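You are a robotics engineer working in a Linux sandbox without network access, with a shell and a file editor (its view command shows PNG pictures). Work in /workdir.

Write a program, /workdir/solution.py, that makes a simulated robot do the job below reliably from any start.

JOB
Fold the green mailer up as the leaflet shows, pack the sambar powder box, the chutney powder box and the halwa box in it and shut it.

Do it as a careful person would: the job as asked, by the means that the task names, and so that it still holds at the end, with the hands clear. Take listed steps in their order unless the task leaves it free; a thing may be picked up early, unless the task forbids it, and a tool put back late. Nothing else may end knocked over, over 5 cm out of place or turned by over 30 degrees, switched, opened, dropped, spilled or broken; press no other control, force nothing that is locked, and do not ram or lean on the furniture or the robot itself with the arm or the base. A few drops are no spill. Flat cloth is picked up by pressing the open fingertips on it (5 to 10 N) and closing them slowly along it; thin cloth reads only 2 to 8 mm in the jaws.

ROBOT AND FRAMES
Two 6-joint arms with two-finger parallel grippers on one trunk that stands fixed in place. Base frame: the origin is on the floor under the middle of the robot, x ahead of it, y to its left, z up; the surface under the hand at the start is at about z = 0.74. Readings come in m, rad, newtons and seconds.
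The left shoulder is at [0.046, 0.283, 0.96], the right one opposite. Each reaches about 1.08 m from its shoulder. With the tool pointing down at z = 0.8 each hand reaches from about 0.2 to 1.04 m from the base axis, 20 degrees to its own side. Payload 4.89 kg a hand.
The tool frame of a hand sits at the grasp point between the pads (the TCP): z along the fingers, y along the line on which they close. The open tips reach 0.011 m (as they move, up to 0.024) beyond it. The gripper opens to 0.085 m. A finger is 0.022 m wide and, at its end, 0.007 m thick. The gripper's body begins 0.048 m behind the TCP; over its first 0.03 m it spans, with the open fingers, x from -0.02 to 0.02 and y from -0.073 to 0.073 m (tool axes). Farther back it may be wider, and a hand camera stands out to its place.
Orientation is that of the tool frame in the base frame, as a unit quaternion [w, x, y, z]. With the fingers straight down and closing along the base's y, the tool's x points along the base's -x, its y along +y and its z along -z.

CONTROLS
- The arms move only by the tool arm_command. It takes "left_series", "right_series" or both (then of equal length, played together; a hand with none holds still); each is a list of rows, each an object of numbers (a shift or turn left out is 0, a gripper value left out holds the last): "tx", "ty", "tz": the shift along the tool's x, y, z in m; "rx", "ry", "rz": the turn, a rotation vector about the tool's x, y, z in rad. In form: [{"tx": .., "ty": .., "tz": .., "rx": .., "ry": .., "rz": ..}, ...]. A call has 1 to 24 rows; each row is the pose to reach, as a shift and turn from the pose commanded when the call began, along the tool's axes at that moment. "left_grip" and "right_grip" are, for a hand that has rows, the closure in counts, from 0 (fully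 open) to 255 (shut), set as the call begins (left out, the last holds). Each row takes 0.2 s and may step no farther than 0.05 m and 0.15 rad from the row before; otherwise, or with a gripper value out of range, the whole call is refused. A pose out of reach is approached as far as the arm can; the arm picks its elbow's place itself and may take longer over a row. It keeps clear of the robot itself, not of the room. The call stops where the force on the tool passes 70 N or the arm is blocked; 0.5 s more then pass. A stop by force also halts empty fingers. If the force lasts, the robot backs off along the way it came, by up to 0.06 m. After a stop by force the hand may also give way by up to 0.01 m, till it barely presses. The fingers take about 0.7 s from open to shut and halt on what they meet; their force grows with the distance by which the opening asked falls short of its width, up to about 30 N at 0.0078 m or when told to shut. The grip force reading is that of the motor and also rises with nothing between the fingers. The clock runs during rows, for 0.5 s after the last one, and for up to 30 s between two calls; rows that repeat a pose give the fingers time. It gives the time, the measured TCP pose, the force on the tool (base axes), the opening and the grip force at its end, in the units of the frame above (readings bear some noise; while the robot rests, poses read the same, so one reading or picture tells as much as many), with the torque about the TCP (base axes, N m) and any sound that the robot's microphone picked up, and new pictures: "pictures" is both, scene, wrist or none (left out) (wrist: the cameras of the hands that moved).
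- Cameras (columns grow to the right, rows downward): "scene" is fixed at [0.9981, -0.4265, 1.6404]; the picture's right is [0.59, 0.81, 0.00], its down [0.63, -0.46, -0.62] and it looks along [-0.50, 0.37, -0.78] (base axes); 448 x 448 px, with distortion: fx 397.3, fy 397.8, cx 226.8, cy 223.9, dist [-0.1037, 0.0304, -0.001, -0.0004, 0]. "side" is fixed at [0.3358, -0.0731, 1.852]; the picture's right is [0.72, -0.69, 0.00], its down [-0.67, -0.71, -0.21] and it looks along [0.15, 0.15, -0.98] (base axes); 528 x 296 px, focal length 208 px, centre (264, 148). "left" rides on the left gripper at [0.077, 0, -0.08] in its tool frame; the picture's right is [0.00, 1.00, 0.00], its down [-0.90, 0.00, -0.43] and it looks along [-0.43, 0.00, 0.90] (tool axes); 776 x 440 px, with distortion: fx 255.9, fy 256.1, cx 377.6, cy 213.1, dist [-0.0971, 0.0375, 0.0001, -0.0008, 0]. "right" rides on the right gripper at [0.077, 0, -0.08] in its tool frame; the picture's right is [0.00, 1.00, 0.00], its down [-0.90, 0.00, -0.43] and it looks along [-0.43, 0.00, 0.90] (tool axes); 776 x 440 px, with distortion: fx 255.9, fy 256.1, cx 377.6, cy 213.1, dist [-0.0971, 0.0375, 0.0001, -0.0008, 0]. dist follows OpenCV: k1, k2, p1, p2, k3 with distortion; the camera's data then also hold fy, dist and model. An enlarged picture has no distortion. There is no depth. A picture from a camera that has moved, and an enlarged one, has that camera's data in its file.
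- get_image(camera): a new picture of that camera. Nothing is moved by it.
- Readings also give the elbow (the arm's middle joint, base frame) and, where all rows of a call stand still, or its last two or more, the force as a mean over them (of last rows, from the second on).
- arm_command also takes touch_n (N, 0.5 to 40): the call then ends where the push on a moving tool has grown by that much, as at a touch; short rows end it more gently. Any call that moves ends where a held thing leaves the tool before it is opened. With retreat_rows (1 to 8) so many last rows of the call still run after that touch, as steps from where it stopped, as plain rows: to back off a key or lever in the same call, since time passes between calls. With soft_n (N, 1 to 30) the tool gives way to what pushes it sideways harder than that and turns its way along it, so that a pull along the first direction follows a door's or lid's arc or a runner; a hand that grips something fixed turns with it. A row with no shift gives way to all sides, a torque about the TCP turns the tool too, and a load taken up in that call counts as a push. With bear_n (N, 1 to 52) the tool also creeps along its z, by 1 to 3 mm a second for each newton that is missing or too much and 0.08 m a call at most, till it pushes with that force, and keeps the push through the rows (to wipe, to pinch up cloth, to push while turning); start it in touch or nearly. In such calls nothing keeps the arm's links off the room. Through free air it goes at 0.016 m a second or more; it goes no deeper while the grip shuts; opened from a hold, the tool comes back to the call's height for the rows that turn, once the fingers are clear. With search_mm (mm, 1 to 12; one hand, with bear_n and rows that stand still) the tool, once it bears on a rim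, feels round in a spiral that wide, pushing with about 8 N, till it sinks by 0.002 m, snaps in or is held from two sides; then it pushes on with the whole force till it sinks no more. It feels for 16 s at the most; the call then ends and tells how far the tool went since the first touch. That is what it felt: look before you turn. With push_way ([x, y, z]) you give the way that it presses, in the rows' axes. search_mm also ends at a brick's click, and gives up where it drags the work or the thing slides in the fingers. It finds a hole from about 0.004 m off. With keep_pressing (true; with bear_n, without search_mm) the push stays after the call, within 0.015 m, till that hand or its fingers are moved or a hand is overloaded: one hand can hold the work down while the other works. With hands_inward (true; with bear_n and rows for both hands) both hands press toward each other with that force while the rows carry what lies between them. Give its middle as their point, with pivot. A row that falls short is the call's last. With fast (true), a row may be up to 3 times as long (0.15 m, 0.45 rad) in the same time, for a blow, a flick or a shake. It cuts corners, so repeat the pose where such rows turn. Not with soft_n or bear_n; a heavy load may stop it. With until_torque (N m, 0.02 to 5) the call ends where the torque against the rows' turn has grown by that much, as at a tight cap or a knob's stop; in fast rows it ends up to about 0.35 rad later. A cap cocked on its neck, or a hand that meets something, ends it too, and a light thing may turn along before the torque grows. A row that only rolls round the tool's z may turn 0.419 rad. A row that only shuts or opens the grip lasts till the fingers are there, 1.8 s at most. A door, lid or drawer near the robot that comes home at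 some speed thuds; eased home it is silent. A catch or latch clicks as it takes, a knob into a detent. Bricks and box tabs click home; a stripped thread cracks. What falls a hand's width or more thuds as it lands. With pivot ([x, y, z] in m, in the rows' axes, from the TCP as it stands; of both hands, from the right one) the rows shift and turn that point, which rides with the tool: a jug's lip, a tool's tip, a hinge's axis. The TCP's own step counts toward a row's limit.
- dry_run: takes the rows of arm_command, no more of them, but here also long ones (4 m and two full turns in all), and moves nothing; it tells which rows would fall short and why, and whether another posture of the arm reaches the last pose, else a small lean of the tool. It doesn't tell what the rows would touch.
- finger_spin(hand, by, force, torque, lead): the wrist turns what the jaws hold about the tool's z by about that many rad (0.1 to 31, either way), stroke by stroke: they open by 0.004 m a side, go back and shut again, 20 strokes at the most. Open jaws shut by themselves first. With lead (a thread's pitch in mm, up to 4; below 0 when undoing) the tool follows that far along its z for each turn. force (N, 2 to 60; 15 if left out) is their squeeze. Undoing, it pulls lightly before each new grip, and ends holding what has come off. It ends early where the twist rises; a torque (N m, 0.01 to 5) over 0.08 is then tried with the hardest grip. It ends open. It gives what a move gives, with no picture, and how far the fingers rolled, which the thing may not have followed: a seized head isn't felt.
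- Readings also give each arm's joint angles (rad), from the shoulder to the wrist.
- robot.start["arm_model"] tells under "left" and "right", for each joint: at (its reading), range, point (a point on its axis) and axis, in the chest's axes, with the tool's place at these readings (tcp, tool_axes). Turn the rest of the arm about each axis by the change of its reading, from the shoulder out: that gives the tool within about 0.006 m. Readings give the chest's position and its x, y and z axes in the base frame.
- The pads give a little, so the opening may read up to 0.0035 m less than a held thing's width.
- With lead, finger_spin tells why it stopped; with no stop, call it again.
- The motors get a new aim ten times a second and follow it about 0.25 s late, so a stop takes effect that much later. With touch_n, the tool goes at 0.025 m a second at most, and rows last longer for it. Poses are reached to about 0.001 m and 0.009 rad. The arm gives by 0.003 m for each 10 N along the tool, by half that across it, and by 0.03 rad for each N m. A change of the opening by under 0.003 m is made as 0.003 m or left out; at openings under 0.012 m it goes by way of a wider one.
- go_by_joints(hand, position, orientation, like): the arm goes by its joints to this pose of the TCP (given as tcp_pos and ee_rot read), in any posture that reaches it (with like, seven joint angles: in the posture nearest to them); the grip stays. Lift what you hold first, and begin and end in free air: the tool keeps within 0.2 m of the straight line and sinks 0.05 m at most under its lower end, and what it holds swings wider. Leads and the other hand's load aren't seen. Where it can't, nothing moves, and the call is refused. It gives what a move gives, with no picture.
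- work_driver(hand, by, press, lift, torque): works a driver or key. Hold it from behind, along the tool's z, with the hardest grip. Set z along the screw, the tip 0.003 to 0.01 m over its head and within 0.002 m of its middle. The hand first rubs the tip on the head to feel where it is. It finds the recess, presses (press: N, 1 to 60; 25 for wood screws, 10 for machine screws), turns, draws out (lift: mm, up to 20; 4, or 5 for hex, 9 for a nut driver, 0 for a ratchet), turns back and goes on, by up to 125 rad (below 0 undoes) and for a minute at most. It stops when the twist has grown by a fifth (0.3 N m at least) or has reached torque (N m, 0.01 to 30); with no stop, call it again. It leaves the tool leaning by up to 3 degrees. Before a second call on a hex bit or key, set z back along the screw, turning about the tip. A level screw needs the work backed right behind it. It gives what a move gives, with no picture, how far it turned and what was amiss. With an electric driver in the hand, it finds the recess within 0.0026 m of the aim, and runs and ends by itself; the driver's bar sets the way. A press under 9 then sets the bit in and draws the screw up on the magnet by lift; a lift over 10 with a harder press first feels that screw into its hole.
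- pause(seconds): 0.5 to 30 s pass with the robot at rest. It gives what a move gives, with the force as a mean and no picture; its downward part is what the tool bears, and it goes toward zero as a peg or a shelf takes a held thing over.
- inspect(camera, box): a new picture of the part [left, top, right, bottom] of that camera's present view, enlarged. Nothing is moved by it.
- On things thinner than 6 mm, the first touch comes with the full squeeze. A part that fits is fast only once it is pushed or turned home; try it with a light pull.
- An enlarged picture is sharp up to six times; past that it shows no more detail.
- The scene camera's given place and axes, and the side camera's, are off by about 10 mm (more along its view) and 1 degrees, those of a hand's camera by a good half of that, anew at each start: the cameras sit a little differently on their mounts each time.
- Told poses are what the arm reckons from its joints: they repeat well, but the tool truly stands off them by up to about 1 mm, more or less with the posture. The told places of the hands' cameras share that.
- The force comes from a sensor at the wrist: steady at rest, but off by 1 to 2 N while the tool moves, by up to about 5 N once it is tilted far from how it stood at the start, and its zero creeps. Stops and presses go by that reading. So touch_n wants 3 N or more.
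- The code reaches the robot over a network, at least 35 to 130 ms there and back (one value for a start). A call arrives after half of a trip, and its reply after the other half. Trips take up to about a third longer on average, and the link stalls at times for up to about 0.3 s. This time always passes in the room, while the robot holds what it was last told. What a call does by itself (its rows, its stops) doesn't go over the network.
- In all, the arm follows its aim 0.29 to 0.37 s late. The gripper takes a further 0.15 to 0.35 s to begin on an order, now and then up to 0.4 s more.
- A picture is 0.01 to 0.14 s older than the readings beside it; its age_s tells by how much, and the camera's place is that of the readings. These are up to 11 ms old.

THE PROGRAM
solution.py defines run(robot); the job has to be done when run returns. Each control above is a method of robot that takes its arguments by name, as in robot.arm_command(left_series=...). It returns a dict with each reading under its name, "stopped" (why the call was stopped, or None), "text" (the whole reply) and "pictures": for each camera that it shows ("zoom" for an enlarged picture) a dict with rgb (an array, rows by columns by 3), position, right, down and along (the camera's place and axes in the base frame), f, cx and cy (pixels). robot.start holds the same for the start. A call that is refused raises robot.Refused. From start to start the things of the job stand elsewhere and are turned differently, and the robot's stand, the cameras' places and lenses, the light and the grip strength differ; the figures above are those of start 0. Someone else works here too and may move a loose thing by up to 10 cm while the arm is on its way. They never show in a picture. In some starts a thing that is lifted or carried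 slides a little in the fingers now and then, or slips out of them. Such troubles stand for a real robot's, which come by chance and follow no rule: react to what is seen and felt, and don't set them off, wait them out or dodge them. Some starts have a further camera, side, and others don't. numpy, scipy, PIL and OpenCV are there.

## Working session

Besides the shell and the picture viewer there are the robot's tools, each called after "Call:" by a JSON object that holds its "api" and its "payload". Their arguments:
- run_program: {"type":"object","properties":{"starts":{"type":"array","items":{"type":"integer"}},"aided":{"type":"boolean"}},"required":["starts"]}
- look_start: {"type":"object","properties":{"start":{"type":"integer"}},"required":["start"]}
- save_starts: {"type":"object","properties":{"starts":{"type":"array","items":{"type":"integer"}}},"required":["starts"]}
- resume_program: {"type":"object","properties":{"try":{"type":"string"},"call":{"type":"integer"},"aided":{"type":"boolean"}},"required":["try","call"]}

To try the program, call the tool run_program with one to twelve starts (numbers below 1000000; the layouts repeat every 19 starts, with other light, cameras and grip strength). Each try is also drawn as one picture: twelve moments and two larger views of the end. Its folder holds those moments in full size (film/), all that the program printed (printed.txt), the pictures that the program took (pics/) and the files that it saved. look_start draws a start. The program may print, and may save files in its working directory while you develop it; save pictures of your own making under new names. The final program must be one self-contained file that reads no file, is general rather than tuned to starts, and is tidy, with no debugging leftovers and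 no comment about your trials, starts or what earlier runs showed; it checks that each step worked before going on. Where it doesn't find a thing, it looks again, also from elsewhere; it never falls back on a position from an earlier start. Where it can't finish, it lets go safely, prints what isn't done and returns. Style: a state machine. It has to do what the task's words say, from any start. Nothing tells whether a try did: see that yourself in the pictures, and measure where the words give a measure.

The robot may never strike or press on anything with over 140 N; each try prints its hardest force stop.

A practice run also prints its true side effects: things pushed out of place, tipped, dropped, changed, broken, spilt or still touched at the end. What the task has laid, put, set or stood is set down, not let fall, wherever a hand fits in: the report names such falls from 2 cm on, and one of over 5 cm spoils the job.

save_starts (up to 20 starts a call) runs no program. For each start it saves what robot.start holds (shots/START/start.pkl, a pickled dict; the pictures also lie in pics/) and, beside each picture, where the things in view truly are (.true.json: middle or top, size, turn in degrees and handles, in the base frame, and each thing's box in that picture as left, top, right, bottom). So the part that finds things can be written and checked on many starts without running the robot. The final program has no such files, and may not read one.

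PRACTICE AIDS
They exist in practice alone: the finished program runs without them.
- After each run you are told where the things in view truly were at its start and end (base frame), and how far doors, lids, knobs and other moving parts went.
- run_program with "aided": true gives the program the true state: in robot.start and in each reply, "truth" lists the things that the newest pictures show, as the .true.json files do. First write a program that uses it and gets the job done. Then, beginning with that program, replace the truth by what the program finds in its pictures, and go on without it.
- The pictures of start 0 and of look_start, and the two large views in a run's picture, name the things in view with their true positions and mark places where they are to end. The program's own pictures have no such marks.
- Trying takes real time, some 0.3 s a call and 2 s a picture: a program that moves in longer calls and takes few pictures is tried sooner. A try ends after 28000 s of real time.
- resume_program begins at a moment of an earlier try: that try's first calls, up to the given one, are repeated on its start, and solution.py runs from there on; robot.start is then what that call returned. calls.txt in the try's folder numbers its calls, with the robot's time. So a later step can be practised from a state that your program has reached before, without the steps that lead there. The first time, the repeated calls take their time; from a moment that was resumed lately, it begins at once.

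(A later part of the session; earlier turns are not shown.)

```bash
cd /workdir && cat src/60_packing.py src/20_arms.py
```

```text
# ---------------------------------------------------------------- packing

TRAY_LEAN = 15.0                        # degrees by which a hand in the tray leans away from the open lid
TRAY_AXES = attitude(-90, TRAY_LEAN, -90)
BOX_Y, CROSSING_Y = 3.5, -6.0           # mm; where the boxes lie, and where they pass the open lid
FINGER_SKEW = 8.5                       # degrees by which the tapered back of a leaning finger stands askew
GRIP_HEIGHT = 10.0                      # mm from a held box's bottom to the fingertips


def facing(hand, box):
    """Of a box's two frames, the one that the wrist reaches more easily."""
    return Frame(box.x, box.y, wrap(2 * box.yaw, 2 * (ROLL_MIDDLE[hand] - 90)) / 2)


def gripping(frame, name, z, lean=TRAY_LEAN):
    """The pose of a hand that holds a box across its width, z above the table."""
    return frame.pose((0, 0, GRIP_HEIGHT + z), attitude(-90, lean, -90), tip(BOXES[name][1]))


class Packing(Folding):
    """The moves with the boxes."""

    def hand_for(self, name):
        return "left" if self.boxes[name].y > self.frame.y else "right"

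    def lean_for(self, hand, name):
        """The lean with which a hand reaches a box without folding the arm too far."""
        box = facing(hand, self.boxes[name])
        room = {lean: min(arm_span(hand, gripping(box, name, 0, lean)), 0.175) for lean in (TRAY_LEAN, 0.0, -12.0, 24.0, -24.0)}
        return max(room, key=room.get)

    def see_box(self, hand, name, near, z=0.0):
        """Where a box is, if it is close to where it is expected (z: of its bottom); else None."""
        view = self.views(hand)[0]
        fits = [fit_box(view, name, near, BOX_HEIGHT + z, 15.0, 18.0, size) for size in span(0.93, 1.05, 0.02)]
        box, contrast = max(fits, key=lambda fit: fit[1])
        self.note(f"{name} seen {near.from_base(box.origin)[:2]} {box.yaw - near.yaw:.1f} contrast {contrast:.2f}")
        return box if contrast > CLEAR else None

    def find_box(self, name):
        """Look for a box from above its last known place, then all over the table."""
        self.astray.add(name)
        last = [(self.boxes[name].x, self.boxes[name].y)] if name in self.boxes else []
        for x, y in last + [(0.5, 0.4), (0.5, -0.4), (0.75, 0.35), (0.75, -0.35), (0.4, 0.1), (0.7, -0.1)]:
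            hand = "left" if y > 0 else "right"
            pose = looking_at(np.array([x, y, TABLE_Z]), -SIDES[hand] * 150.0, 68.0, 0.42)
            self.locate(search_boxes(self.views_from({hand: pose}, 290.0), BOXES), [name])
            self.follow(hand, [self.station(hand)])
            if name not in self.astray:
                return
        raise Trouble(f"the {name} box is nowhere to be seen")

    def locate(self, found, names):
        for name in found.keys() & names:
            self.boxes[name] = found[name]
            self.astray.discard(name)

    def in_tray(self):
        """name: place along the tray, for the boxes that were last known to be in it."""
        places = {name: self.frame.from_base(box.origin) for name, box in self.boxes.items()}
        return {name: x for name, (x, y, _) in places.items() if abs(x) < HALF_LENGTH and abs(y) < HALF_WIDTH}

    def see_tray(self):
        """Look into the tray for the boxes that may be there."""
        names = self.astray | self.in_tray().keys()
        if names:
            views = self.views_from({"right": looking_at(self.frame.origin, self.frame.yaw - 90.0, 76.0, 0.41)}, 290.0)
            guesses = [self.frame.moved(x, 0.0) for x in (-50, 0, 50)]
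            heights = CARD + BOX_HEIGHT * np.array([1.0, 1.5, 2.0])
            self.locate(search_boxes(views, names, guesses, heights, 27.0), names)
            self.follow("right", [self.station("right")])
            self.note(f"tray {[(name, self.frame.from_base(self.boxes[name].origin)[:2], round(wrap(2 * (self.boxes[name].yaw - self.frame.yaw)) / 2)) for name in names]} {self.astray}")

    def pick(self, hand, name):
        """Take a box across its width; tells whether it is in the fingers."""
        width, lean = BOXES[name][1], self.lean_for(hand, name)
        box = facing(hand, self.boxes[name])
        self.follow(hand, self.over(hand, gripping(box, name, 45, lean), 110.0 if abs(box.y) > 0.3 else 280.0), width + 26)
        box = self.see_box(hand, name, box)
        if box:
            self.follow(hand, [gripping(box, name, 22, lean)])
            touched = self.arms.go(hand, [gripping(box, name, 0, lean)], touch_n=5.0)
            seen = self.see_box(hand, name, box)
            if seen and not touched and seen.is_near(box, 9.0, 6.0):
                self.follow(hand, [gripping(seen, name, 0, lean)] * 3, width - 7)
                self.note(f"gripped {self.arms.gap(hand):.1f} lean {lean}")
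                if abs(self.arms.gap(hand) - width) < 3.0:
                    self.boxes[name] = seen
                    self.arms.carrying[hand] = name, lean
                    return True
                self.arms.grip(hand, width + 20)
        self.shift(hand, 60 * UP)
        self.astray.add(name)
        return False

    def holding(self, hand, frame, z):
        name, lean = self.arms.carrying[hand]
        return gripping(frame, name, z, lean)

    def holds_box(self, hand):
        return abs(self.arms.gap(hand) - BOXES[self.arms.carrying[hand][0]][1]) < 4.0

    def carry(self, hand, poses):
        if self.arms.go(hand, poses) or not self.holds_box(hand):
            raise Trouble(f"the {self.arms.carrying[hand][0]} box is no longer held")

    def set_down(self, hand, frame, height=10.0, lowest=-5.0, opening=16.0):
        """Lower the held box from a height till it stands or can go no lower, and open the fingers."""
        self.carry(hand, [self.holding(hand, frame, height)])
        self.arms.go(hand, [self.holding(hand, frame, lowest)], touch_n=4.0)
        name, lean = self.arms.carrying.pop(hand)
        self.note(f"down {self.where(hand, tip(BOXES[name][1]))}")
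        self.arms.grip(hand, BOXES[name][1] + opening)
        self.follow(hand, [gripping(frame, name, height + 14, lean)])
        self.boxes[name] = frame
        self.astray.add(name)

    def set_aside(self, name):
        """Move a box to a free spot beside the working room, from which it is easily taken."""
        hand, others = self.hand_for(name), [box for key, box in self.boxes.items() if key != name]
        spot = self.table.parking(self.boxes[name], others, self.frame)
        if self.pick(hand, name):
            start = self.boxes[name]
            self.carry(hand, [self.holding(hand, frame, 26) for frame in [start] + start.way_to(spot)[1::2] + [spot]])
            self.set_down(hand, spot)

    def put(self, hand, name, x):
        """Carry the held box past the open lid and lay it in the tray."""
        def at(x, y, z):
            return gripping(self.frame.moved(x, y), name, z)

        beside = SIDES[hand] * 200.0
        self.carry(hand, [gripping(self.boxes[name], name, 30), at(1.4 * beside, CROSSING_Y, 30), at(beside, CROSSING_Y, 30)])
        held = self.see_box(hand, name, self.frame.moved(beside, CROSSING_Y), 30)
        if held is None:
            raise Trouble(f"the {name} box does not sit right in the fingers")
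        off = self.frame.from_base(held.origin)[1] - CROSSING_Y
        off *= abs(off) > 5.0                       # less than this is the camera's error, not a slide
        self.carry(hand, [at(0.9 * beside, CROSSING_Y - off, 78), at(x, CROSSING_Y - off, 78), at(x, BOX_Y - off, 50)])
        between_two = len(self.in_tray()) == 2      # the fingers then stay above the neighbours
        self.set_down(hand, self.frame.moved(x, BOX_Y - off), 30.0, CARD + (12.0 if between_two else -5.0), 5.0)
        self.follow(hand, [at(x, -25, 90)])

    def fetch(self, name, x):
        """Take a box to a place in the tray, or first see to it that it can be taken."""
        hand = self.hand_for(name)
        if self.boxes[name].is_near(self.frame, 190.0, 360.0):
            self.pinch(other(hand), self.frame.moved(-SIDES[hand] * 60.0, 0.0))
            self.unpinch(other(hand))
        elif self.lean_for(hand, name) != TRAY_LEAN:
            self.set_aside(name)
        elif self.pick(hand, name):
            self.put(hand, name, x)

    def put_back(self, hand):
        """Take a box that is still in the fingers back to where it was picked up."""
        start, (place, axes) = self.boxes[self.arms.carrying[hand][0]], self.arms.pose(hand)
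        if abs(place[1]) < 0.29 and self.locked:
            beside = self.holding(hand, self.frame.moved(SIDES[hand] * 280, CROSSING_Y), 78)
            self.carry(hand, [(np.r_[place[:2], beside[0][2]], axes), beside])
        self.carry(hand, [self.holding(hand, start, 30)])
        self.set_down(hand, start)

    def spread(self, hand, x):
        """Go down between the boxes at x, and clear the middle of the tray with the backs of the fingers."""
        def at(x, y, z, yaw=0.0):
            return self.pose((x, y, z), turn("z", yaw) @ TRAY_AXES)

        sweep = [at(side * reach, BOX_Y, 17, -side * FINGER_SKEW) for side in (-1, 1) for reach in (0.0, 22.5)]
        self.follow(hand, [at(x, -25, 95), at(x, BOX_Y, 40), at(x, BOX_Y, 30)], 0.0)
        self.follow(hand, [at(x, BOX_Y, 17), *sweep, at(0, BOX_Y, 17)], touch_n=14.0)
        self.follow(hand, [at(0, BOX_Y, 35), at(0, -25, 95)])

    def gather(self, hand, side):
        """Slide the box at one end away from the wall, with the fingertips on its top."""
        def at(x, y, z):
            return self.pose((side * x, y, z), TRAY_AXES, tip(0, PAD_HALF_WIDTH))

        self.follow(hand, [at(30, -25, 95), at(54, BOX_Y, 55)], 0.0)
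        self.follow(hand, [at(58, BOX_Y, 50)])
        self.touch_down(hand, 32.0)
        level = self.where(hand, tip(0, PAD_HALF_WIDTH))[2] - 1.5
        self.arms.loaded[hand] = True
        self.follow(hand, [at(x, BOX_Y, level) for x in (58, 54, 50, 46, 43, 43)])
        self.arms.loaded[hand] = False
        self.follow(hand, [at(43, BOX_Y, 55), at(20, -25, 95)])
# ---------------------------------------------------------------- the arms

ROLL_MIDDLE = {"left": -30.0, "right": 30.0}     # middle of each wrist's travel, degrees
FREE_FORCE = 2.5                                 # N; under it a hand counts as touching nothing


def split_attitude(hand, axes):
    """(lean vector, roll about the upright) of a tool, in radians."""
    pivot = np.cross((0.0, 0.0, -1.0), axes[:, 2])
    size = np.linalg.norm(pivot)
    lean = pivot * np.arctan2(size, -axes[2, 2]) / max(size, 1e-12)
    flat = Rotation.from_rotvec(-lean).as_matrix() @ axes @ DOWN
    roll = wrap(np.degrees(np.arctan2(flat[1, 0], flat[0, 0])), ROLL_MIDDLE[hand])
    return np.array([lean[0], lean[1], np.radians(roll)])


def arm_span(hand, pose):
    """The distance from shoulder to wrist that a pose takes; the elbow folds no closer than 0.15 m."""
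    place, axes = pose
    wrist = place - 0.242 * axes[:, 2] - (0.06, -0.42 * SIDES[hand], 0.96)
    bearing = np.arctan2(wrist[1], wrist[0]) - SIDES[hand] * np.arcsin(min(0.134 / np.hypot(*wrist[:2]), 1.0))
    across = np.array([-np.sin(bearing), np.cos(bearing), 0.0])
    return np.linalg.norm(wrist - (wrist @ across) * across - 0.1 * unit(np.cross(axes[:, 2], across)))


def join_attitude(parts):
    lean = Rotation.from_rotvec([parts[0], parts[1], 0.0]).as_matrix()
    return lean @ turn("z", np.degrees(parts[2])) @ DOWN


class Arms:
    """Both arms: poses go in, rows go out, and the pose last commanded is kept."""

    def __init__(self, robot):
        self.robot = robot
        self.reading = robot.start
        self.aim = {hand: self.pose(hand) for hand in HANDS}
        self.loaded = dict.fromkeys(HANDS, False)
        self.carrying = {}
        self.clicks = 0

    def pose(self, hand):
        w, x, y, z = self.reading[f"{hand}_ee_rot"]
        return np.array(self.reading[f"{hand}_tcp_pos"]), Rotation.from_quat([x, y, z, w]).as_matrix()

    def force(self, hand):
        return np.array(self.reading[f"{hand}_contact_force"])

    def gap(self, hand):
        return self.reading[f"{hand}_finger_gap"] * 1000.0

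    def take(self, reading):
        self.reading = reading
        self.clicks += sum(line.count("click") for line in reading["text"].splitlines() if line.startswith("heard"))

    def picture(self, camera):
        return self.robot.get_image(camera=camera)["pictures"][camera]

    def rest(self, seconds=0.5):
        self.take(self.robot.pause(seconds=seconds))

    def plan(self, ways, step):
        """The ways through the poses, cut into steps that one row may take; the hands keep in step."""
        plans, last = {hand: [] for hand in ways}, dict(self.aim)
        for index in range(max(map(len, ways.values()))):
            legs, count = {}, 1
            for hand, poses in ways.items():
                (p0, r0), (p1, r1) = last[hand], poses[min(index, len(poses) - 1)]
                a0, a1 = split_attitude(hand, r0), split_attitude(hand, r1)
                swing = np.hypot(np.linalg.norm((a1 - a0)[:2]), a1[2] - a0[2])
                count = max(count, int(np.ceil(max(np.linalg.norm(p1 - p0) / step, swing / 0.12))))
                legs[hand], last[hand] = (p0, p1, a0, a1), (p1, r1)
            for hand, (p0, p1, a0, a1) in legs.items():
                plans[hand] += [(p0 + (p1 - p0) * share, join_attitude(a0 + (a1 - a0) * share))
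                                for share in np.arange(1, count + 1) / count]
        return plans

    def move(self, ways, gap=None, step=0.045, **options):
        """Take each hand through its poses; gives the reason of a stop, or None."""
        for hand in ways:
            if np.linalg.norm(self.force(hand)) < FREE_FORCE and not self.loaded[hand]:
                self.aim[hand] = self.pose(hand)
        plans = self.plan(ways, step)
        length = len(plans[hand])
        for first in range(0, length, 24):
            part = {hand: rows[first:first + 24] for hand, rows in plans.items()}
            call = dict(options)
            for hand, rows in part.items():
                call[f"{hand}_series"] = [self.row(hand, pose) for pose in rows]
                if gap is not None and first == 0:
                    call[f"{hand}_grip"] = grip_counts(gap)
            self.take(self.robot.arm_command(**call))
            stopped = self.reading["stopped"]
            self.aim.update({hand: rows[-1] for hand, rows in part.items()})
            if stopped:
                self.aim = {hand: self.pose(hand) for hand in HANDS}
            if stopped and "left the tool" in stopped and not self.carrying:
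                rest = {hand: self.remaining(hand, rows, first) for hand, rows in plans.items()}
                return self.move(rest, None, step, **options)
            if stopped:
                return stopped
            if any(map(self.falls_short, ways)):
                self.aim = {hand: self.pose(hand) for hand in HANDS}
                raise Trouble("a pose is out of reach")
        return None

    def falls_short(self, hand):
        return np.linalg.norm(self.pose(hand)[0] - self.aim[hand][0]) > 0.015 + np.linalg.norm(self.force(hand)) / 1200

    def remaining(self, hand, rows, first):
        """The rows that lie beyond the one at which the hand stands."""
        place, axes = self.aim[hand]
        away = [np.linalg.norm(p - place) + 0.05 * np.linalg.norm(r - axes) for p, r in rows[first:first + 24]]
        return rows[min(first + int(np.argmin(away)) + 1, len(rows) - 1):]

    def row(self, hand, pose):
        place, axes = self.aim[hand]
        numbers = np.r_[axes.T @ (pose[0] - place), Rotation.from_matrix(axes.T @ pose[1]).as_rotvec()]
        return dict(zip(("tx", "ty", "tz", "rx", "ry", "rz"), map(float, numbers)))

    def go(self, hand, poses, gap=None, **options):
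        return self.move({hand: poses}, gap, **options)

    def shift(self, hand, vector, **options):
        place, axes = self.aim[hand]
        return self.go(hand, [(place + vector, axes)], **options)

    def grip(self, hand, gap):
        self.go(hand, [self.aim[hand]], gap)


def grip_counts(gap):
    return int(np.clip(round(255 * (1 - gap / OPEN)), 0, 255))
```

```bash
cd /workdir && cat src/40_hands.py src/70_closing.py; cat dev/t3.py; cat dev/mk.sh; cat dev/smoke.py; cat dev/build.py
```

```text
# ---------------------------------------------------------------- looking and holding

STIFFNESS = 2.3                         # N for each mm that a hand is held off its aim
CAMERA_PLACE = np.array([0.077, 0.0, -0.08])    # in the tool's frame
SURE, SEEN = 0.75, 0.45                 # shares of the model's edges that are found in the pictures
# bearing, elevation and distance of the hand cameras; the low ones show a gap under the lid
HIGH_STANDS = ((130.0, 50.0, 0.43), (105.0, 58.0, 0.45), (145.0, 60.0, 0.4))
LOW_STANDS = ((108.0, 26.0, 0.36), (95.0, 32.0, 0.38), (120.0, 40.0, 0.4))


def other(hand):
    return "left" if hand == "right" else "right"


def looking_at(target, bearing, elevation, distance):
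    """The hand's pose that has its camera look at a point (base frame), clear of the fingers."""
    axes = attitude(bearing, 78.0 - elevation, bearing)
    away = np.array([cos(elevation) * cos(bearing), cos(elevation) * sin(bearing), sin(elevation)])
    return target + distance * away - axes @ CAMERA_PLACE, axes


class Hands:
    """What is known of the scene, and the moves that all steps share, told in the mailer's frame."""

    def __init__(self, arms):
        self.arms = arms
        self.mounts = {hand: np.zeros(6) for hand in HANDS}
        self.frame = None
        self.holder = None
        self.angles = {}
        self.unsure = {}
        self.locked = set()
        self.boxes = {}
        self.astray = set()
        self.table = None

    def pose(self, point, axes, tool_point=None):
        return self.frame.pose(point, axes, tool_point)

    def where(self, hand, tool_point):
        place, axes = self.arms.pose(hand)
        return self.frame.from_base(place + axes @ tool_point / 1000.0)

    def push(self, hand):
        """The force with which a hand pushes."""
        return -self.frame.axes.T @ self.arms.force(hand)

    def spot(self, name, x, y, **angles):
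        return on_panel({**self.angles, **angles}, name, x, y)[0]

    def angle(self, name):
        return self.angles.get(name, 0.0)

    def slope(self):
        """The angle through which the lid has come from lying flat."""
        return self.angle("back") + self.angle("lid")

    def shift(self, hand, vector, **options):
        return self.arms.shift(hand, self.frame.axes @ vector / 1000.0, **options)

    def follow(self, hand, poses, gap=None, **options):
        self.follow_all({hand: poses}, gap, **options)

    def follow_all(self, ways, gap=None, **options):
        stopped = self.arms.move(ways, gap, **options)
        if stopped:
            raise Trouble(f"a move was stopped ({stopped})")

    def over(self, hand, pose, height):
        """The way to a pose that goes up, across at a height (mm) and down."""
        (here, axes), level = self.arms.aim[hand], TABLE_Z + height / 1000.0
        way = [(np.r_[here[:2], level], axes)] if here[2] < level else []
        return way + ([(np.r_[pose[0][:2], level], pose[1])] if pose[0][2] < level else []) + [pose]

    def reach(self, hand, pose, gap=None, height=130.0):
        self.follow(hand, self.over(hand, pose, height), gap)

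    def views(self, *hands):
        self.arms.rest()
        return [View(self.arms.picture(hand), self.mounts[hand]) for hand in hands]

    def views_from(self, poses, height=200.0):
        self.follow_all({hand: self.over(hand, pose, height) for hand, pose in poses.items()}, 0.0)
        return self.views(*poses)

    def station(self, hand, stand=HIGH_STANDS[0]):
        """Where a hand stands to look at the mailer."""
        bearing, elevation, distance = stand
        return looking_at(self.frame.to_base((0, 40, 30)), -SIDES[hand] * bearing, elevation, distance)

    def expect(self, angles):
        """Note the angles at which some creases are about to stand; the next look tests them."""
        self.unsure.update({name: self.angle(name) for name in angles})
        self.angles.update(angles)

    def measure(self, views):
        """Fit the mailer to some pictures; tells whether it fits."""
        free = [name for name in self.angles if name not in self.locked]
        fits = []
        for lost in (False, True):
            shape = Shape(self.frame, self.angles)
            shape, share = fit_shape(views, search_place(views, shape) if lost else shape, free)
            doubtful = [name for name in PANELS if name in (free if lost else self.unsure)]
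            for name in doubtful:
                shape = search_angle(views, shape, name, self.unsure.get(name, 0.0), 40.0 if lost else 10.0)
            fits.append(fit_shape(views, shape, free) if doubtful else (shape, share))
            if fits[0][1] > SURE:
                break
        shape, share = fits[-1] if fits[-1][1] > fits[0][1] + 0.08 else fits[0]
        if share > SEEN:
            self.frame, self.angles, self.unsure = shape.frame, shape.angles, {}
        return share > SEEN

    def look(self, *hands):
        """Measure the mailer from the hands' stations, and from other places if need be."""
        for stand in LOW_STANDS if self.slope() > 160 else HIGH_STANDS:
            if self.measure(self.views_from({hand: self.station(hand, stand) for hand in hands})):
                return
        raise Trouble("the mailer does not look as it should")

    def confirm(self, hand):
        """Have the free hand see that the held mailer is where it is taken to be."""
        frame, angles, unsure = self.frame, self.angles, self.unsure
        self.look(hand)
        if not self.frame.is_near(frame, 9.0, 4.0):
            raise Trouble("the mailer has been moved")
        self.frame, self.angles = frame, {**angles, **{name: self.angles[name] for name in unsure}}

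    def touch_down(self, hand, depth):
        if not self.shift(hand, -depth * UP, touch_n=4.0):
            raise Trouble(f"the {hand} hand felt nothing under it")

    def hold(self, hand, point, axes, gap, force, height=130.0):
        """Pin the mailer to the table with the fingertips, and have the other hand see that it lies still."""
        above = [self.pose(np.add(point, z * UP), axes, leading_corner(axes, -UP, gap)) for z in (20, 9, 5)]
        self.follow(hand, self.over(hand, above[0], height) + above[1:], gap)
        self.touch_down(hand, 12.0)
        self.holder, self.arms.loaded[hand] = hand, True
        along = self.frame.axes.T @ self.arms.aim[hand][1][:, 2]
        self.shift(hand, unit(along - 0.7 * UP) * force / 2.5)
        missing = -force * UP - self.push(hand)
        if np.linalg.norm(missing) > 0.15 * force:
            self.shift(hand, missing / 3.0)
        self.confirm(other(hand))

    def unload(self, hand):
        """The pose at which a pressing hand stands, to go to before it is lifted."""
        self.arms.loaded[hand] = False
        place, axes = self.arms.pose(hand)
        return place + 0.002 * UP, axes

    def let_go(self, *hands, height=110.0):
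        poses = {hand: self.unload(hand) for hand in hands}
        self.follow_all({hand: [(place, axes), (place + height / 1000.0 * UP, axes)] for hand, (place, axes) in poses.items()})

    def pinch(self, hand, goal=None):
        """Take the front wall between the fingers, and slide the mailer to a goal; gives the grip."""
        side = SIDES[hand]
        point, axes = np.array([55.0 * side, -HALF_WIDTH, 32.0]), attitude(90 - 90 * side)
        self.reach(hand, self.pose(self.spot("front", 55.0 * side, -LID_Y + 8) * (1, 1, 0) + 32 * UP, axes), 44.0)
        self.follow(hand, [self.pose(point, axes)], 0.0)
        self.arms.rest()
        self.holder, self.arms.loaded[hand] = hand, True
        self.note(f"pinched {self.arms.gap(hand):.1f}")
        if not 1.2 < self.arms.gap(hand) < 5.0:
            raise Trouble("the front wall is not between the fingers")
        self.angles["front"] = 90.0
        if goal and not self.frame.is_near(goal, 10.0, 2.0):
            self.follow(hand, [frame.pose(point, axes) for frame in self.frame.way_to(goal)])
            self.frame = goal
        return point, axes

    def unpinch(self, hand):
        self.arms.grip(hand, 30.0)
        self.arms.loaded[hand] = False
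        self.shift(hand, 90 * UP)

    def draw_back(self):
        """Open the hands that are near the table a little, and draw them out along their fingers, the holding one last."""
        for hand in sorted(HANDS, key=lambda hand: hand == self.holder):
            place, axes = self.unload(hand)
            if place[2] < TABLE_Z + 0.26:
                self.arms.go(hand, [(place, axes)], self.arms.gap(hand) + 14.0)
                self.arms.go(hand, [(place - 0.05 * axes[:, 2], axes), (place - 0.09 * axes[:, 2] + 0.03 * UP, axes)])

    def note(self, text):
        pass
# ---------------------------------------------------------------- closing

STRADDLE_GAP = 46.0


class Closing(Packing):
    """The moves that shut the mailer."""

    def bend_tuck(self, hand, last=110.0):
        """Press on the end of the tuck flap from above, and take it round its crease."""
        axes = attitude(-90)

        def on(angle, sunk):
            late = np.interp(angle, (60, 100), (0, 1))
            return self.pose(self.spot("tuck", 0, END_Y - 7 * late, tuck=angle) - sunk * UP, axes, tip(0, -8 * late))

        first = self.angle("tuck")
        self.expect({"tuck": 63.0})
        self.follow(hand, self.over(hand, on(first, -25), 290.0) + [on(first, -8), on(first, 0), on(first, 3)], 0.0)
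        self.arms.loaded[hand] = True
        self.note("on the tuck")
        self.follow(hand, [on(angle, np.interp(angle, (30, 80), (4, 1))) for angle in span(first, last, 6)])
        self.arms.rest(DWELL)
        self.note("tuck over")
        self.arms.loaded[hand] = False
        self.follow(hand, [on(angle, 0) for angle in span(last - 10, 60, 10)] + [on(55, -50)])

    def fold_wing(self, hand, last):
        side, name = SIDES[hand], f"{hand} wing"
        axes = self.sideways(hand, 58, -10)

        def behind(angle):
            point, panel = on_panel({**self.angles, name: angle}, name, side * (WING_X + 40), 174.0)
            overshoot = np.interp(angle, (0, 60, 100, 150), (0, 4, 0, 10))
            return self.pose(point + overshoot * panel[:, 2], axes, leading_corner(axes, panel[:, 2]))

        def drawn_back(pose, by):
            return pose[0] - by * pose[1][:, 2], pose[1]

        poses = [behind(angle) for angle in span(-40, last, 10)]
        self.expect({name: 95.0})
        self.follow(hand, self.over(hand, drawn_back(poses[0], 0.08), 150.0) + poses, 0.0)
        self.arms.rest(DWELL)
        self.note("wing over")
        self.follow(hand, [behind(angle) for angle in span(140, 80, 20)] + [drawn_back(behind(80), 0.12)])

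    def straddle(self, lid, tuck, camera, forward=0.0):
        """The pose with one fingertip on the lid and the other on the tuck flap."""
        angles = {**self.angles, "lid": lid - self.angles["back"], "tuck": tuck}
        front = on_panel(angles, "tuck", 0.0, TUCK_Y + 38)[0]
        corner, panel = on_panel(angles, "lid", 0.0, TUCK_Y)
        along, across = (front - corner) @ panel[:, 1], (front - corner) @ panel[:, 2]
        rear = corner + (along - np.sqrt(STRADDLE_GAP ** 2 - across ** 2)) * panel[:, 1]
        line = unit(front - rear)
        axes = turn("x", np.degrees(np.arctan2(-line[2], -line[1]))) @ attitude(camera)
        return self.pose((front + rear) / 2 + forward * panel[:, 1], axes, tip(STRADDLE_GAP))

    def lower_lid(self, hand):
        """Bring the lid down with the tuck flap held in, so that the flap enters behind the front wall."""
        camera = 90 - 90 * SIDES[hand]
        slope, tuck = self.slope(), self.angle("tuck")
        held_in = max(135.0, slope + 3)

        def through(*keys):
            return [self.straddle(lid, bend, camera, forward) for one, two in zip(keys, keys[1:])
                    for lid, bend, forward in np.linspace(one, two, 1 + int(np.ceil(np.abs(np.subtract(two, one)).max() / 4)))[1:]]

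        first = self.straddle(slope, tuck - 8, camera)
        self.follow(hand, self.over(hand, (first[0] - 0.05 * first[1][:, 2], first[1]), 280.0) + [first], STRADDLE_GAP)
        self.arms.loaded[hand] = True
        self.note("astride")
        self.expect({"lid": 170.0 - self.angle("back"), "tuck": 98.0})
        self.follow(hand, through((slope, tuck - 8, 0), (0.6 * slope + 0.4 * held_in, 92, 0), (held_in, 114, 0), (148, 114, 0)))
        self.note("held in")
        self.follow(hand, through((148, 114, 0), (153, 114, 0), (158, 108, 0), (158, 106, 15), (171, 104, 15)), touch_n=16.0)
        self.note("lowered")
        self.arms.loaded[hand] = False
        self.follow(hand, [self.straddle(angle, 104, camera, 15) for angle in span(166, 146, 7)])
        self.shift(hand, 50 * UP)

    def press_lid(self, hand, force):
        """Press on the lid's front edge; tells whether it went right down."""
        def at(z):
            return self.pose((0, -38, z), attitude(-90))

        self.follow(hand, self.over(hand, at(105), 170.0) + [at(95)], 0.0)
        self.expect({"lid": 181.0 - self.angle("back"), "tuck": 89.0})
        self.arms.go(hand, [at(HEIGHT - 1.5)], touch_n=force)
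        self.arms.rest(DWELL)
        level = self.where(hand, tip())[2]
        self.note(f"pressed to {level:.1f}")
        self.follow(hand, [at(level + 12), at(130)])
        return level < HEIGHT + 4
@guarded
def run(robot):
    R,j=dev(robot)
    m=R.T['green mailer']
    if abs(m['yaw']+108)<2: j.stop=('pack',)
    else:
        j.stop=('front',); move=j.arms.move
        def mv(ways,gap=None,step=0.045,**o):
            if o.get('touch_n')==35: o={'bear_n':10.0}
            return move(ways,gap,step,**o)
        j.arms.move=mv
    j.run()
#!/bin/bash
cat > /workdir/solution.py <<EOT
exec(open('/workdir/dev/harness.py').read())
$(cat /workdir/dev/$1.py)
EOT
"""runs the final text on an ideal kinematic robot with stubbed seeing; catches slips of the pen and bad rows"""
import pickle,glob,sys,random
exec(open('/workdir/dev/build.py').read())
G={}; exec(compile(open('/workdir/dev/final.py').read(),'/workdir/dev/final.py','exec'),G); globals().update({k:v for k,v in G.items() if not k.startswith('__')})
st=pickle.load(open('/workdir/runs/038_start18/state051.pkl','rb')); look=pickle.load(open('/workdir/runs/043_start18/look138.pkl','rb'))
class Fake:
    class Refused(Exception): pass
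    def __init__(s,p):
        s.start=pickle.load(open('/workdir/shots/18/start.pkl','rb')); s.r={k:v for k,v in s.start.items() if k!='pictures'}; s.n=0; s.t=0; s.p=p
    def arm_command(s,**k):
        s.n+=1; r=dict(s.r,stopped='touch' if 'touch_n' in k else None,text='')
        fn=[f.name for f in __import__('traceback').extract_stack()]
        if {'pick','spread','lower_lid'}&set(fn) or k.get('touch_n')==35: r['stopped']=None
        if 'roll_flap' in fn and random.random()>s.p*12: r['text']='heard: click, click'
        if random.random()<s.p: r['stopped']='force'
        for h in HANDS:
            rows=k.get(h+'_series')
            if not rows: continue
            assert 1<=len(rows)<=24; p0=np.zeros(3); R0=Rotation.identity()
            for x in rows:
                p=np.array([x['tx'],x['ty'],x['tz']]); R=Rotation.from_rotvec([x['rx'],x['ry'],x['rz']])
                assert np.linalg.norm(p-p0)<=0.05 and (R0.inv()*R).magnitude()<=0.15,(fn,p-p0); p0,R0=p,R
            w,*v=r[h+'_ee_rot']; A=Rotation.from_quat([*v,w]); r[h+'_tcp_pos']=list(r[h+'_tcp_pos']+A.apply(p0)); q=(A*R0).as_quat(); r[h+'_ee_rot']=[q[3],*q[:3]]
            if h+'_grip' in k: r[h+'_finger_gap']=0.0028 if 'pinch' in fn and k[h+'_grip']==255 else 0.085*(1-k[h+'_grip']/255)+(0.007 if 'pick' in fn else 0)
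        s.t+=0.2*len(rows or k['left_series'])+0.5; s.r=r; return r
    def pause(s,seconds): s.n+=1; s.t+=seconds; return dict(s.r,text='',stopped=None)
    def get_image(s,camera): s.n+=1; return {'pictures':{camera:look['pics'][0][1]}}
def trial(p):
    inside={}; parked={}
    def Tab(*a): t=Table.__new__(Table); vars(t).update(st['table']); return t
    def boxes(views,names,guesses=None,*a):
        return dict(inside) if guesses else {**{n:Frame(0.5,y,20) for n,y in zip(BOXES,(0.2,-0.3,0.45)) if n in names},**parked,**inside}
    G.update(fit_shape=lambda v,s,*a,**k:(s,0.9),search_blank=lambda v:Shape(Frame(0.6,-0.1,87),{}),search_angle=lambda v,s,n,l,b:Shape(s.frame,{**s.angles,n:s.angles[n]-(30 if random.random()<5*p else 0)}),search_place=lambda v,s:s,search_boxes=boxes,fit_box=lambda v,n,near,*a:(near,0.5),Table=Tab)
    class J(Job):
        def put(s,h,n,x,*a): super().put(h,n,x,*a); inside[n]=s.frame.moved(x,3)
        def set_aside(s,n): super().set_aside(n); parked[n]=s.boxes[n]
        def spread(s,*a):
            super().spread(*a); inside.update({n:s.frame.moved(np.sign(s.frame.from_base(b.origin)[0])*random.choice((55,66)),3) for n,b in inside.items()})
        def gather(s,*a):
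            super().gather(*a); inside.update({n:s.frame.moved(s.frame.from_base(b.origin)[0]*0.85,3) for n,b in inside.items()})
    f=Fake(p); J(Arms(f)).run(); return f
f=trial(0); print(f.n,'calls',round(f.t),'s')
import io,contextlib
for k in range(int(sys.argv[1]) if sys.argv[1:] else 6):
    random.seed(k); o=io.StringIO()
    with contextlib.redirect_stdout(o): trial(0.02)
    print(o.getvalue().splitlines()[-1][:60],end=' | ')
"""src/*.py -> final.py, without the notes"""
import glob,re
text='\n\n'.join(open(f).read().rstrip('\n')+'\n' for f in sorted(glob.glob('/workdir/src/*.py')))
text=text.replace('''
    def note(self, text):
        pass
''','')
text=re.sub(r'^ *self\.note\(.*\)\n','',text,flags=re.M)
assert 'note(' not in text
open('/workdir/dev/final.py','w').write(text); compile(text,'final','exec'); print(len(text.splitlines()),'lines; longest',max(map(len,text.splitlines())))
```

```bash
cd /workdir && cat src/10_geometry.py; cat dev/harness.py
```

```text
# ---------------------------------------------------------------- geometry

HANDS = ("left", "right")
DOWN = np.diag([-1.0, 1.0, -1.0])       # fingers down, camera towards the robot
UP = np.array([0.0, 0.0, 1.0])
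TABLE_Z = 0.74
OPEN = 85.0                             # mm between the pads
PAD_HALF_WIDTH = 11.0
PAD_THICKNESS = 7.5


def sin(degrees):
    return np.sin(np.radians(degrees))


def cos(degrees):
    return np.cos(np.radians(degrees))


def wrap(degrees, middle=0.0):
    return (degrees - middle + 180.0) % 360.0 - 180.0 + middle


def unit(vector):
    vector = np.asarray(vector, float)
    return vector / np.linalg.norm(vector, axis=-1, keepdims=True)


def span(first, last, step):
    return np.linspace(first, last, max(2, int(np.ceil(abs(last - first) / step)) + 1))


def turn(axis, degrees):
    """Rotation matrix about 'x', 'y', 'z' or a unit vector."""
    if isinstance(axis, str):
        axis = np.eye(3)["xyz".index(axis)]
    return cv2.Rodrigues(np.radians(degrees) * np.asarray(axis, float))[0]


def attitude(camera=-90.0, lean=0.0, towards=0.0):
    """Tool axes: the camera stands at one bearing, the hand leans towards another."""
    return turn((-sin(towards), cos(towards), 0.0), lean) @ turn("z", camera + 180.0) @ DOWN


def tip_reach(gap):
    """How far the fingertips stand beyond the TCP at this opening, in mm."""
    return np.sqrt(57.5 ** 2 - (gap / 2 - 5.7) ** 2) - 33.2


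def tip(gap=0.0, x=0.0, y=0.0):
    """A point of the tool, level with the fingertips, in mm."""
    return np.array([x, y, tip_reach(gap)])


def leading_corner(axes, direction, gap=0.0):
    """The point of the fingertips that goes first along a direction."""
    local = np.clip(4 * axes.T @ direction, -1, 1)
    return tip(gap, PAD_HALF_WIDTH * local[0], (gap / 2 + PAD_THICKNESS) * local[1])


class Frame:
    """A place on the table; points in it are in mm above the table top."""

    def __init__(self, x, y, yaw):
        self.x, self.y, self.yaw = float(x), float(y), float(yaw)
        self.origin = np.array([x, y, TABLE_Z])
        self.axes = turn("z", yaw)

    def to_base(self, points):
        return self.origin + np.asarray(points, float) @ self.axes.T / 1000.0

    def from_base(self, points):
        return (np.asarray(points, float) - self.origin) @ self.axes * 1000.0

    def moved(self, x, y, yaw=0.0):
        """This frame shifted along its own axes and turned."""
        return Frame(*self.to_base((x, y, 0.0))[:2], self.yaw + yaw)

    def is_near(self, goal, mm, degrees):
        return np.linalg.norm(self.from_base(goal.origin)) < mm and abs(wrap(goal.yaw - self.yaw)) < degrees

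    def way_to(self, goal):
        """Frames that lead to another one in small steps."""
        shift, swing = self.from_base(goal.origin)[:2], wrap(goal.yaw - self.yaw)
        shares = span(0.0, 1.0, 1 / max(abs(swing) / 4, np.linalg.norm(shift) / 15, 1))[1:]
        return [self.moved(*shift * share, swing * share) for share in shares]

    def pose(self, point, axes, tool_point=None):
        """The TCP pose that puts a point of the tool (default: the shut tips) at a point."""
        tool_point = tip() if tool_point is None else tool_point
        return self.to_base(np.asarray(point, float) - axes @ tool_point), self.axes @ axes


# ---------------------------------------------------------------- the mailer and the boxes

CARD = 3.0
HALF_LENGTH, HALF_WIDTH, HEIGHT = 108.3, 60.4, 63.0
EAR_X, WING_X = 104.8, 97.0
LID_Y, TUCK_Y, END_Y = 123.4, 241.0, 297.5
TOP_X, INNER_X, END_X = 171.4, 178.1, 237.5
SIDES = {"left": -1, "right": 1}
MIDDLE = np.array([0.0, 50.0, 0.0])     # middle of the flat blank
BLANK_RADIUS = 260.0

BOXES = {"sambar": (90.0, 52.0), "chutney": (75.0, 50.0), "halwa": (85.0, 50.0)}
BOX_HEIGHT = 20.0


def mirrored(half):
    return half + [(-x, y) for x, y in reversed(half)]


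def make_panels():
    """name: (parent, point on the crease, axis of folding, outline), as the blank lies flat."""
    notch = [(10.5 * cos(a), -LID_Y + 10.5 * sin(a)) for a in (75, 50, 25, 0)]
    corner = [(72 + 20 * cos(a), END_Y - 20 + 20 * sin(a)) for a in (0, 22, 45, 68, 90)]
    ear = [(EAR_X, 63), (156, 63), (159.5, 68), (159.5, 105), (135, 118.5), (EAR_X, 121)]
    wing = [(WING_X, 126), (105, 127.5), (115, 132), (123, 137.5), (135, 151), (144, 164),
            (150, 176), (150, 215), (WING_X, 234)]
    panels = {
        "base": (None, None, None,
                 mirrored([(HALF_LENGTH, -HALF_WIDTH), (HALF_LENGTH, HALF_WIDTH)])),
        "front": ("base", (0, -HALF_WIDTH), (-1, 0),
                  mirrored(notch + [(EAR_X, -LID_Y), (EAR_X, -HALF_WIDTH)])),
        "back": ("base", (0, HALF_WIDTH), (1, 0), mirrored([(EAR_X, HALF_WIDTH), (EAR_X, LID_Y)])),
        "lid": ("back", (0, LID_Y), (1, 0), mirrored([(WING_X, LID_Y), (WING_X, TUCK_Y)])),
        "tuck": ("lid", (0, TUCK_Y), (1, 0), mirrored([(92, TUCK_Y)] + corner)),
    }
    for side, s in SIDES.items():
        def add(name, parent, x, outline):
            panels[f"{side} {name}"] = (parent, (s * x, 0), (0, -s), [(s * u, v) for u, v in outline])

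        def strip(x0, y0, x1, y1):
            return [(x0, -y0), (x1, -y1), (x1, y1), (x0, y0)]

        add("front ear", "front", EAR_X, [(u, -v) for u, v in ear])
        add("back ear", "back", EAR_X, ear)
        add("wing", "lid", WING_X, wing)
        add("outer", "base", HALF_LENGTH, strip(HALF_LENGTH, 61.7, TOP_X, 61.7))
        add("top", f"{side} outer", TOP_X, strip(TOP_X, 57.4, INNER_X, 57.4))
        add("inner", f"{side} top", INNER_X, strip(INNER_X, 57.4, END_X, 54.5))
    return panels


PANELS = make_panels()


def place_panels(angles):
    """name: (rotation, shift) that carries each panel from flat to the given crease angles."""
    placed = {"base": (np.eye(3), np.zeros(3))}
    for name, (parent, point, axis, _) in PANELS.items():
        if parent:
            outer_turn, outer_shift = placed[parent]
            point = np.array([*point, CARD / 2])
            own = turn((*axis, 0.0), angles.get(name, 0.0))
            placed[name] = (outer_turn @ own, outer_turn @ (point - own @ point) + outer_shift)
    return placed


def on_panel(angles, name, x, y, z=0.0):
    """Where a point of the flat blank (z = 0: its outer face) lies, and the panel's axes."""
    axes, shift = place_panels(angles)[name]
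    return axes @ (x, y, z) + shift, axes
import glob, pickle, time, json, os
for _f in sorted(glob.glob('/workdir/src/*.py')): exec(compile(open(_f).read(),_f,'exec'))
np.set_printoptions(precision=1,suppress=True,linewidth=220)
TN={'front wall':'front','back wall':'back','lid':'lid','tuck flap':'tuck'}
TC={'front':(0,-91.8),'back':(0,92),'lid':(0,182.3),'tuck':(0,269.1)}
for _s,_k in SIDES.items():
    for a,b,c in (('front ear','front ear',(132,-90.8)),('back ear','back ear',(132,90.7)),('lid wing','wing',(120.5,183.3)),('outer wall','outer',(140,0)),('wall top','top',(174.9,0)),('inner wall','inner',(209.2,0))):
        TN[f'{_s} {a}']=f'{_s} {b}'; TC[f'{_s} {b}']=(_k*c[0],c[1])
def short(n): return ''.join(w[0] for w in n.split()).upper() if ' ' in n else n
class Spy:
    """counts calls, keeps the truth"""
    def __init__(s,robot,n0=0):
        s.r=robot; s.last={}; s.fresh={}; s.start=robot.start; s.Refused=robot.Refused; s.n=n0; s.T={}; s.ALL={}; s.ang={}; s.take(robot.start); s.t0=time.time(); s.quiet=True; s.terse=n0>=110
    def take(s,r):
        s.last={**s.last,**r}
        if r.get('truth'):
            s.T={t['name']:t for t in r['truth']}
            s.ALL.update(s.T)
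            s.fresh={TN[t['name'][13:]]:t['now'] for t in r['truth'] if 'now' in t}
            s.ang.update(s.fresh)
    def __getattr__(s,k):
        f=getattr(s.r,k)
        def g(**kw):
            r=f(**kw); s.n+=1; s.take(r)
            if r.get('stopped') and 'touch_n' not in kw and not ('left the tool' in r['stopped'] and s.quiet): print('  !! call',s.n,r['stopped'][:260])
            for h in HANDS:
                q=r.get(h+'_joint angles')
                if q and h+'_series' in kw and (abs(q[6])>2.95 or q[3]<0.25 or q[3]>2.75 or q[4]<-1.05 or q[4]>4.65 or abs(q[5]-1.57)>1.3): print('  jj call',s.n,h,q)
            for l in r.get('text','').split('\n'):
                if 'short' in l or 'sound' in l or 'click' in l or 'thud' in l or 'heard' in l: print('  ~~ call',s.n,l[:200])
            return r
        return g
    def frame(s):
        m=s.T['green mailer']; A=[(0,0)]; B=[m['centre'][:2]]
        for n,t in s.T.items():
            if 'now' not in t: continue
            k=TN[n[13:]]; ch=[]; c=k
            while c!='base': ch.append(c); c=PANELS[c][0]
            if all(c in s.fresh for c in ch):
                A.append(on_panel(s.fresh,k,*TC[k],1.5)[0][:2]/1000); B.append(t['centre'][:2])
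        A=np.array(A);B=np.array(B)
        if len(A)<3: return Frame(*m['centre'][:2],m['yaw'])
        a=A-A.mean(0);b=B-B.mean(0)
        th=np.degrees(np.arctan2((a[:,0]*b[:,1]-a[:,1]*b[:,0]).sum(),(a*b).sum()))
        return Frame(*(B.mean(0)-turn('z',th)[:2,:2]@A.mean(0)),th)
    def log(s,tag='',fr=None,keys=None):
        if not s.T or 'green mailer' not in s.T: print(f'[{s.n}]',tag); return
        f=s.frame(); fr=fr or f; r=s.last
        F=' '.join(f"{h[0].upper()}{fr.axes.T@np.array(r[h+'_contact_force'])}" for h in HANDS if h+'_contact_force' in r)
        an=' '.join(f'{short(k)}={v:.0f}' for k,v in sorted(s.fresh.items()) if abs(v)>=1.6 and not (k.split()[-1] in ('outer','top','inner') and keys is None and s.terse) and not ('ear' in k and (86<v<92 or -11<v<0)) and (keys is None or any(q in k for q in keys)))
        m=s.T['green mailer']
        print(f'[{s.n}] {tag} | {F} | d{fr.from_base(f.origin)[:2]} {wrap(f.yaw-fr.yaw):.1f} t{m["tilt"]} | {an}')
def dev(robot,n0=0,state=None,cheat=False):
    R=Spy(robot,n0); R.terse=False
    if 'left_tcp_pos' not in R.start: R.start=R.pause(seconds=0.5)
    class Dev(Job):
        def note(s,t):
            R.terse=len(s.locked)>=10
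            if s.frame is None: print(t)
            else: R.log(t,s.frame)
        def views(s,*hands):
            s.arms.rest(); out=[]; fresh={}; T={}
            for h in hands:
                p=s.arms.picture(h); v=View(p,s.mounts[h]); v.hand=h; v.n=R.n; v.pic=p; out.append(v)
                fresh.update(getattr(R,'fresh',{})); T.update(R.T)
            R.fresh=fresh; R.T=T
            if len(hands)==1 and s.frame and len(s.locked)>=10: pickle.dump(dict(pics=[(v.hand,v.pic) for v in out],mounts=s.mounts,T=R.T,frame=vars(s.frame)),open(f'box{R.n:03d}.pkl','wb'))
            return out
        def dump(s,views,**k):
            pickle.dump(dict(pics=[(v.hand,v.pic) for v in views],mounts=s.mounts,T=R.T,ang=dict(R.ang),**k),open(f'look{R.n:03d}.pkl','wb'))
        def measure(s,views):
            before=(vars(s.frame),dict(s.angles),set(s.locked)); unsure=dict(s.unsure); ok=super().measure(views)
            tf=R.frame() if 'green mailer' in R.T else None
            s.dump(views,before=before,unsure=unsure,tf=tf and vars(tf))
            o=' '.join(f"{short(k)}={v:.0f}"+(f"({R.fresh[k]:.0f})" if k in getattr(R,'fresh',{}) and abs(v-R.fresh[k])>1.5 else '' if k in getattr(R,'fresh',{}) else '?') for k,v in s.angles.items() if k not in s.locked)
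            e=f'err{s.frame.from_base(tf.origin)[:2]} {wrap(tf.yaw-s.frame.yaw):.1f}' if tf else ''
            print(f"[{R.n}] look{len(views)} {'' if ok else 'FAILED'} q{LAST[0]:.2f} {s.frame.x:.3f} {s.frame.y:.3f} {s.frame.yaw:.0f} {e} {o}")
            if cheat and tf: s.frame=tf; s.angles.update({k:v for k,v in R.fresh.items() if k in s.angles}); ok=True
            return ok
        def save(s,name):
            pickle.dump(dict(frame=s.frame and vars(s.frame),angles=s.angles,locked=s.locked,boxes={k:vars(b) for k,b in s.boxes.items()},table=s.table and vars(s.table),mounts=s.mounts,unsure=s.unsure,astray=s.astray,state=name),open(f'state{R.n:03d}.pkl','wb'))
        def load(s,path):
            d=pickle.load(open(path,'rb')); F=lambda v:Frame(v['x'],v['y'],v['yaw'])
            s.frame=F(d['frame']); s.angles=d['angles']; s.locked=d['locked']; s.boxes={k:F(b) for k,b in d['boxes'].items()}; s.mounts=d['mounts']; s.unsure=d['unsure'] if isinstance(d.get('unsure'),dict) else dict.fromkeys(d.get('unsure',()),0.); s.astray=d.get('astray',set())
            s.table=Table.__new__(Table); vars(s.table).update(d['table']); return d['state']
        def see_tray(s):
            r=super().see_tray(); s.truth_boxes(); return r
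        def truth_boxes(s):
            print('   ',*[f"{n} {s.frame.from_base(t['centre'])} {wrap(2*(t['yaw']+90-s.frame.yaw))/2:.0f} t{t.get('tilt')}" for n in BOXES for k,t in R.ALL.items() if k.startswith(n)])
        def pic(s,box=(100,120,370,390),cam='scene'): R.inspect(camera=cam,box=list(box))
    def wrapstate(name):
        def f(s):
            print(f'== {name} at call {R.n}, {R.last.get("time",0):.0f} s'); s.save(name)
            if name in getattr(s,'stop',()): raise SystemExit
            return getattr(Job,name)(s)
        setattr(Dev,name,f)
    for n in STATES: wrapstate(n)
    class DevArms(Arms):
        def move(s,ways,*a,**k):
            r=super().move(ways,*a,**k)
            for h in ways:
                p,ax=s.pose(h); e=np.linalg.norm(p-s.aim[h][0])*1000; f=np.linalg.norm(s.force(h)); er=np.degrees(Rotation.from_matrix(ax.T@s.aim[h][1]).magnitude())
                if e>3+f/1.5 or er>2+f/8: print(f'  SHORT call {R.n} {h} {e:.0f} mm {er:.0f} deg',R.last[h+'_joint angles'])
            return r
    j=Dev(DevArms(R))
    if state: j.first=j.load(glob.glob(f'/workdir/runs/{state}*/state{n0:03d}.pkl')[0])
    return R,j
LAST=[0]
_fit=fit_shape
def fit_shape(*a,**k):
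    r=_fit(*a,**k); LAST[0]=r[1]; return r
def guarded(f):
    def run(robot):
        import sys,traceback; out=sys.stdout; sys.stdout=open('log.txt','w',buffering=1)
        try: f(robot)
        except SystemExit: print('EXIT')
        except Trouble as e:
            import traceback; print('TROUBLE',e,[f'{x.name}:{x.lineno}' for x in traceback.extract_tb(e.__traceback__)][2:])
        except Exception: print(traceback.format_exc()[-700:])
        sys.stdout.close(); sys.stdout=out
    return run
```

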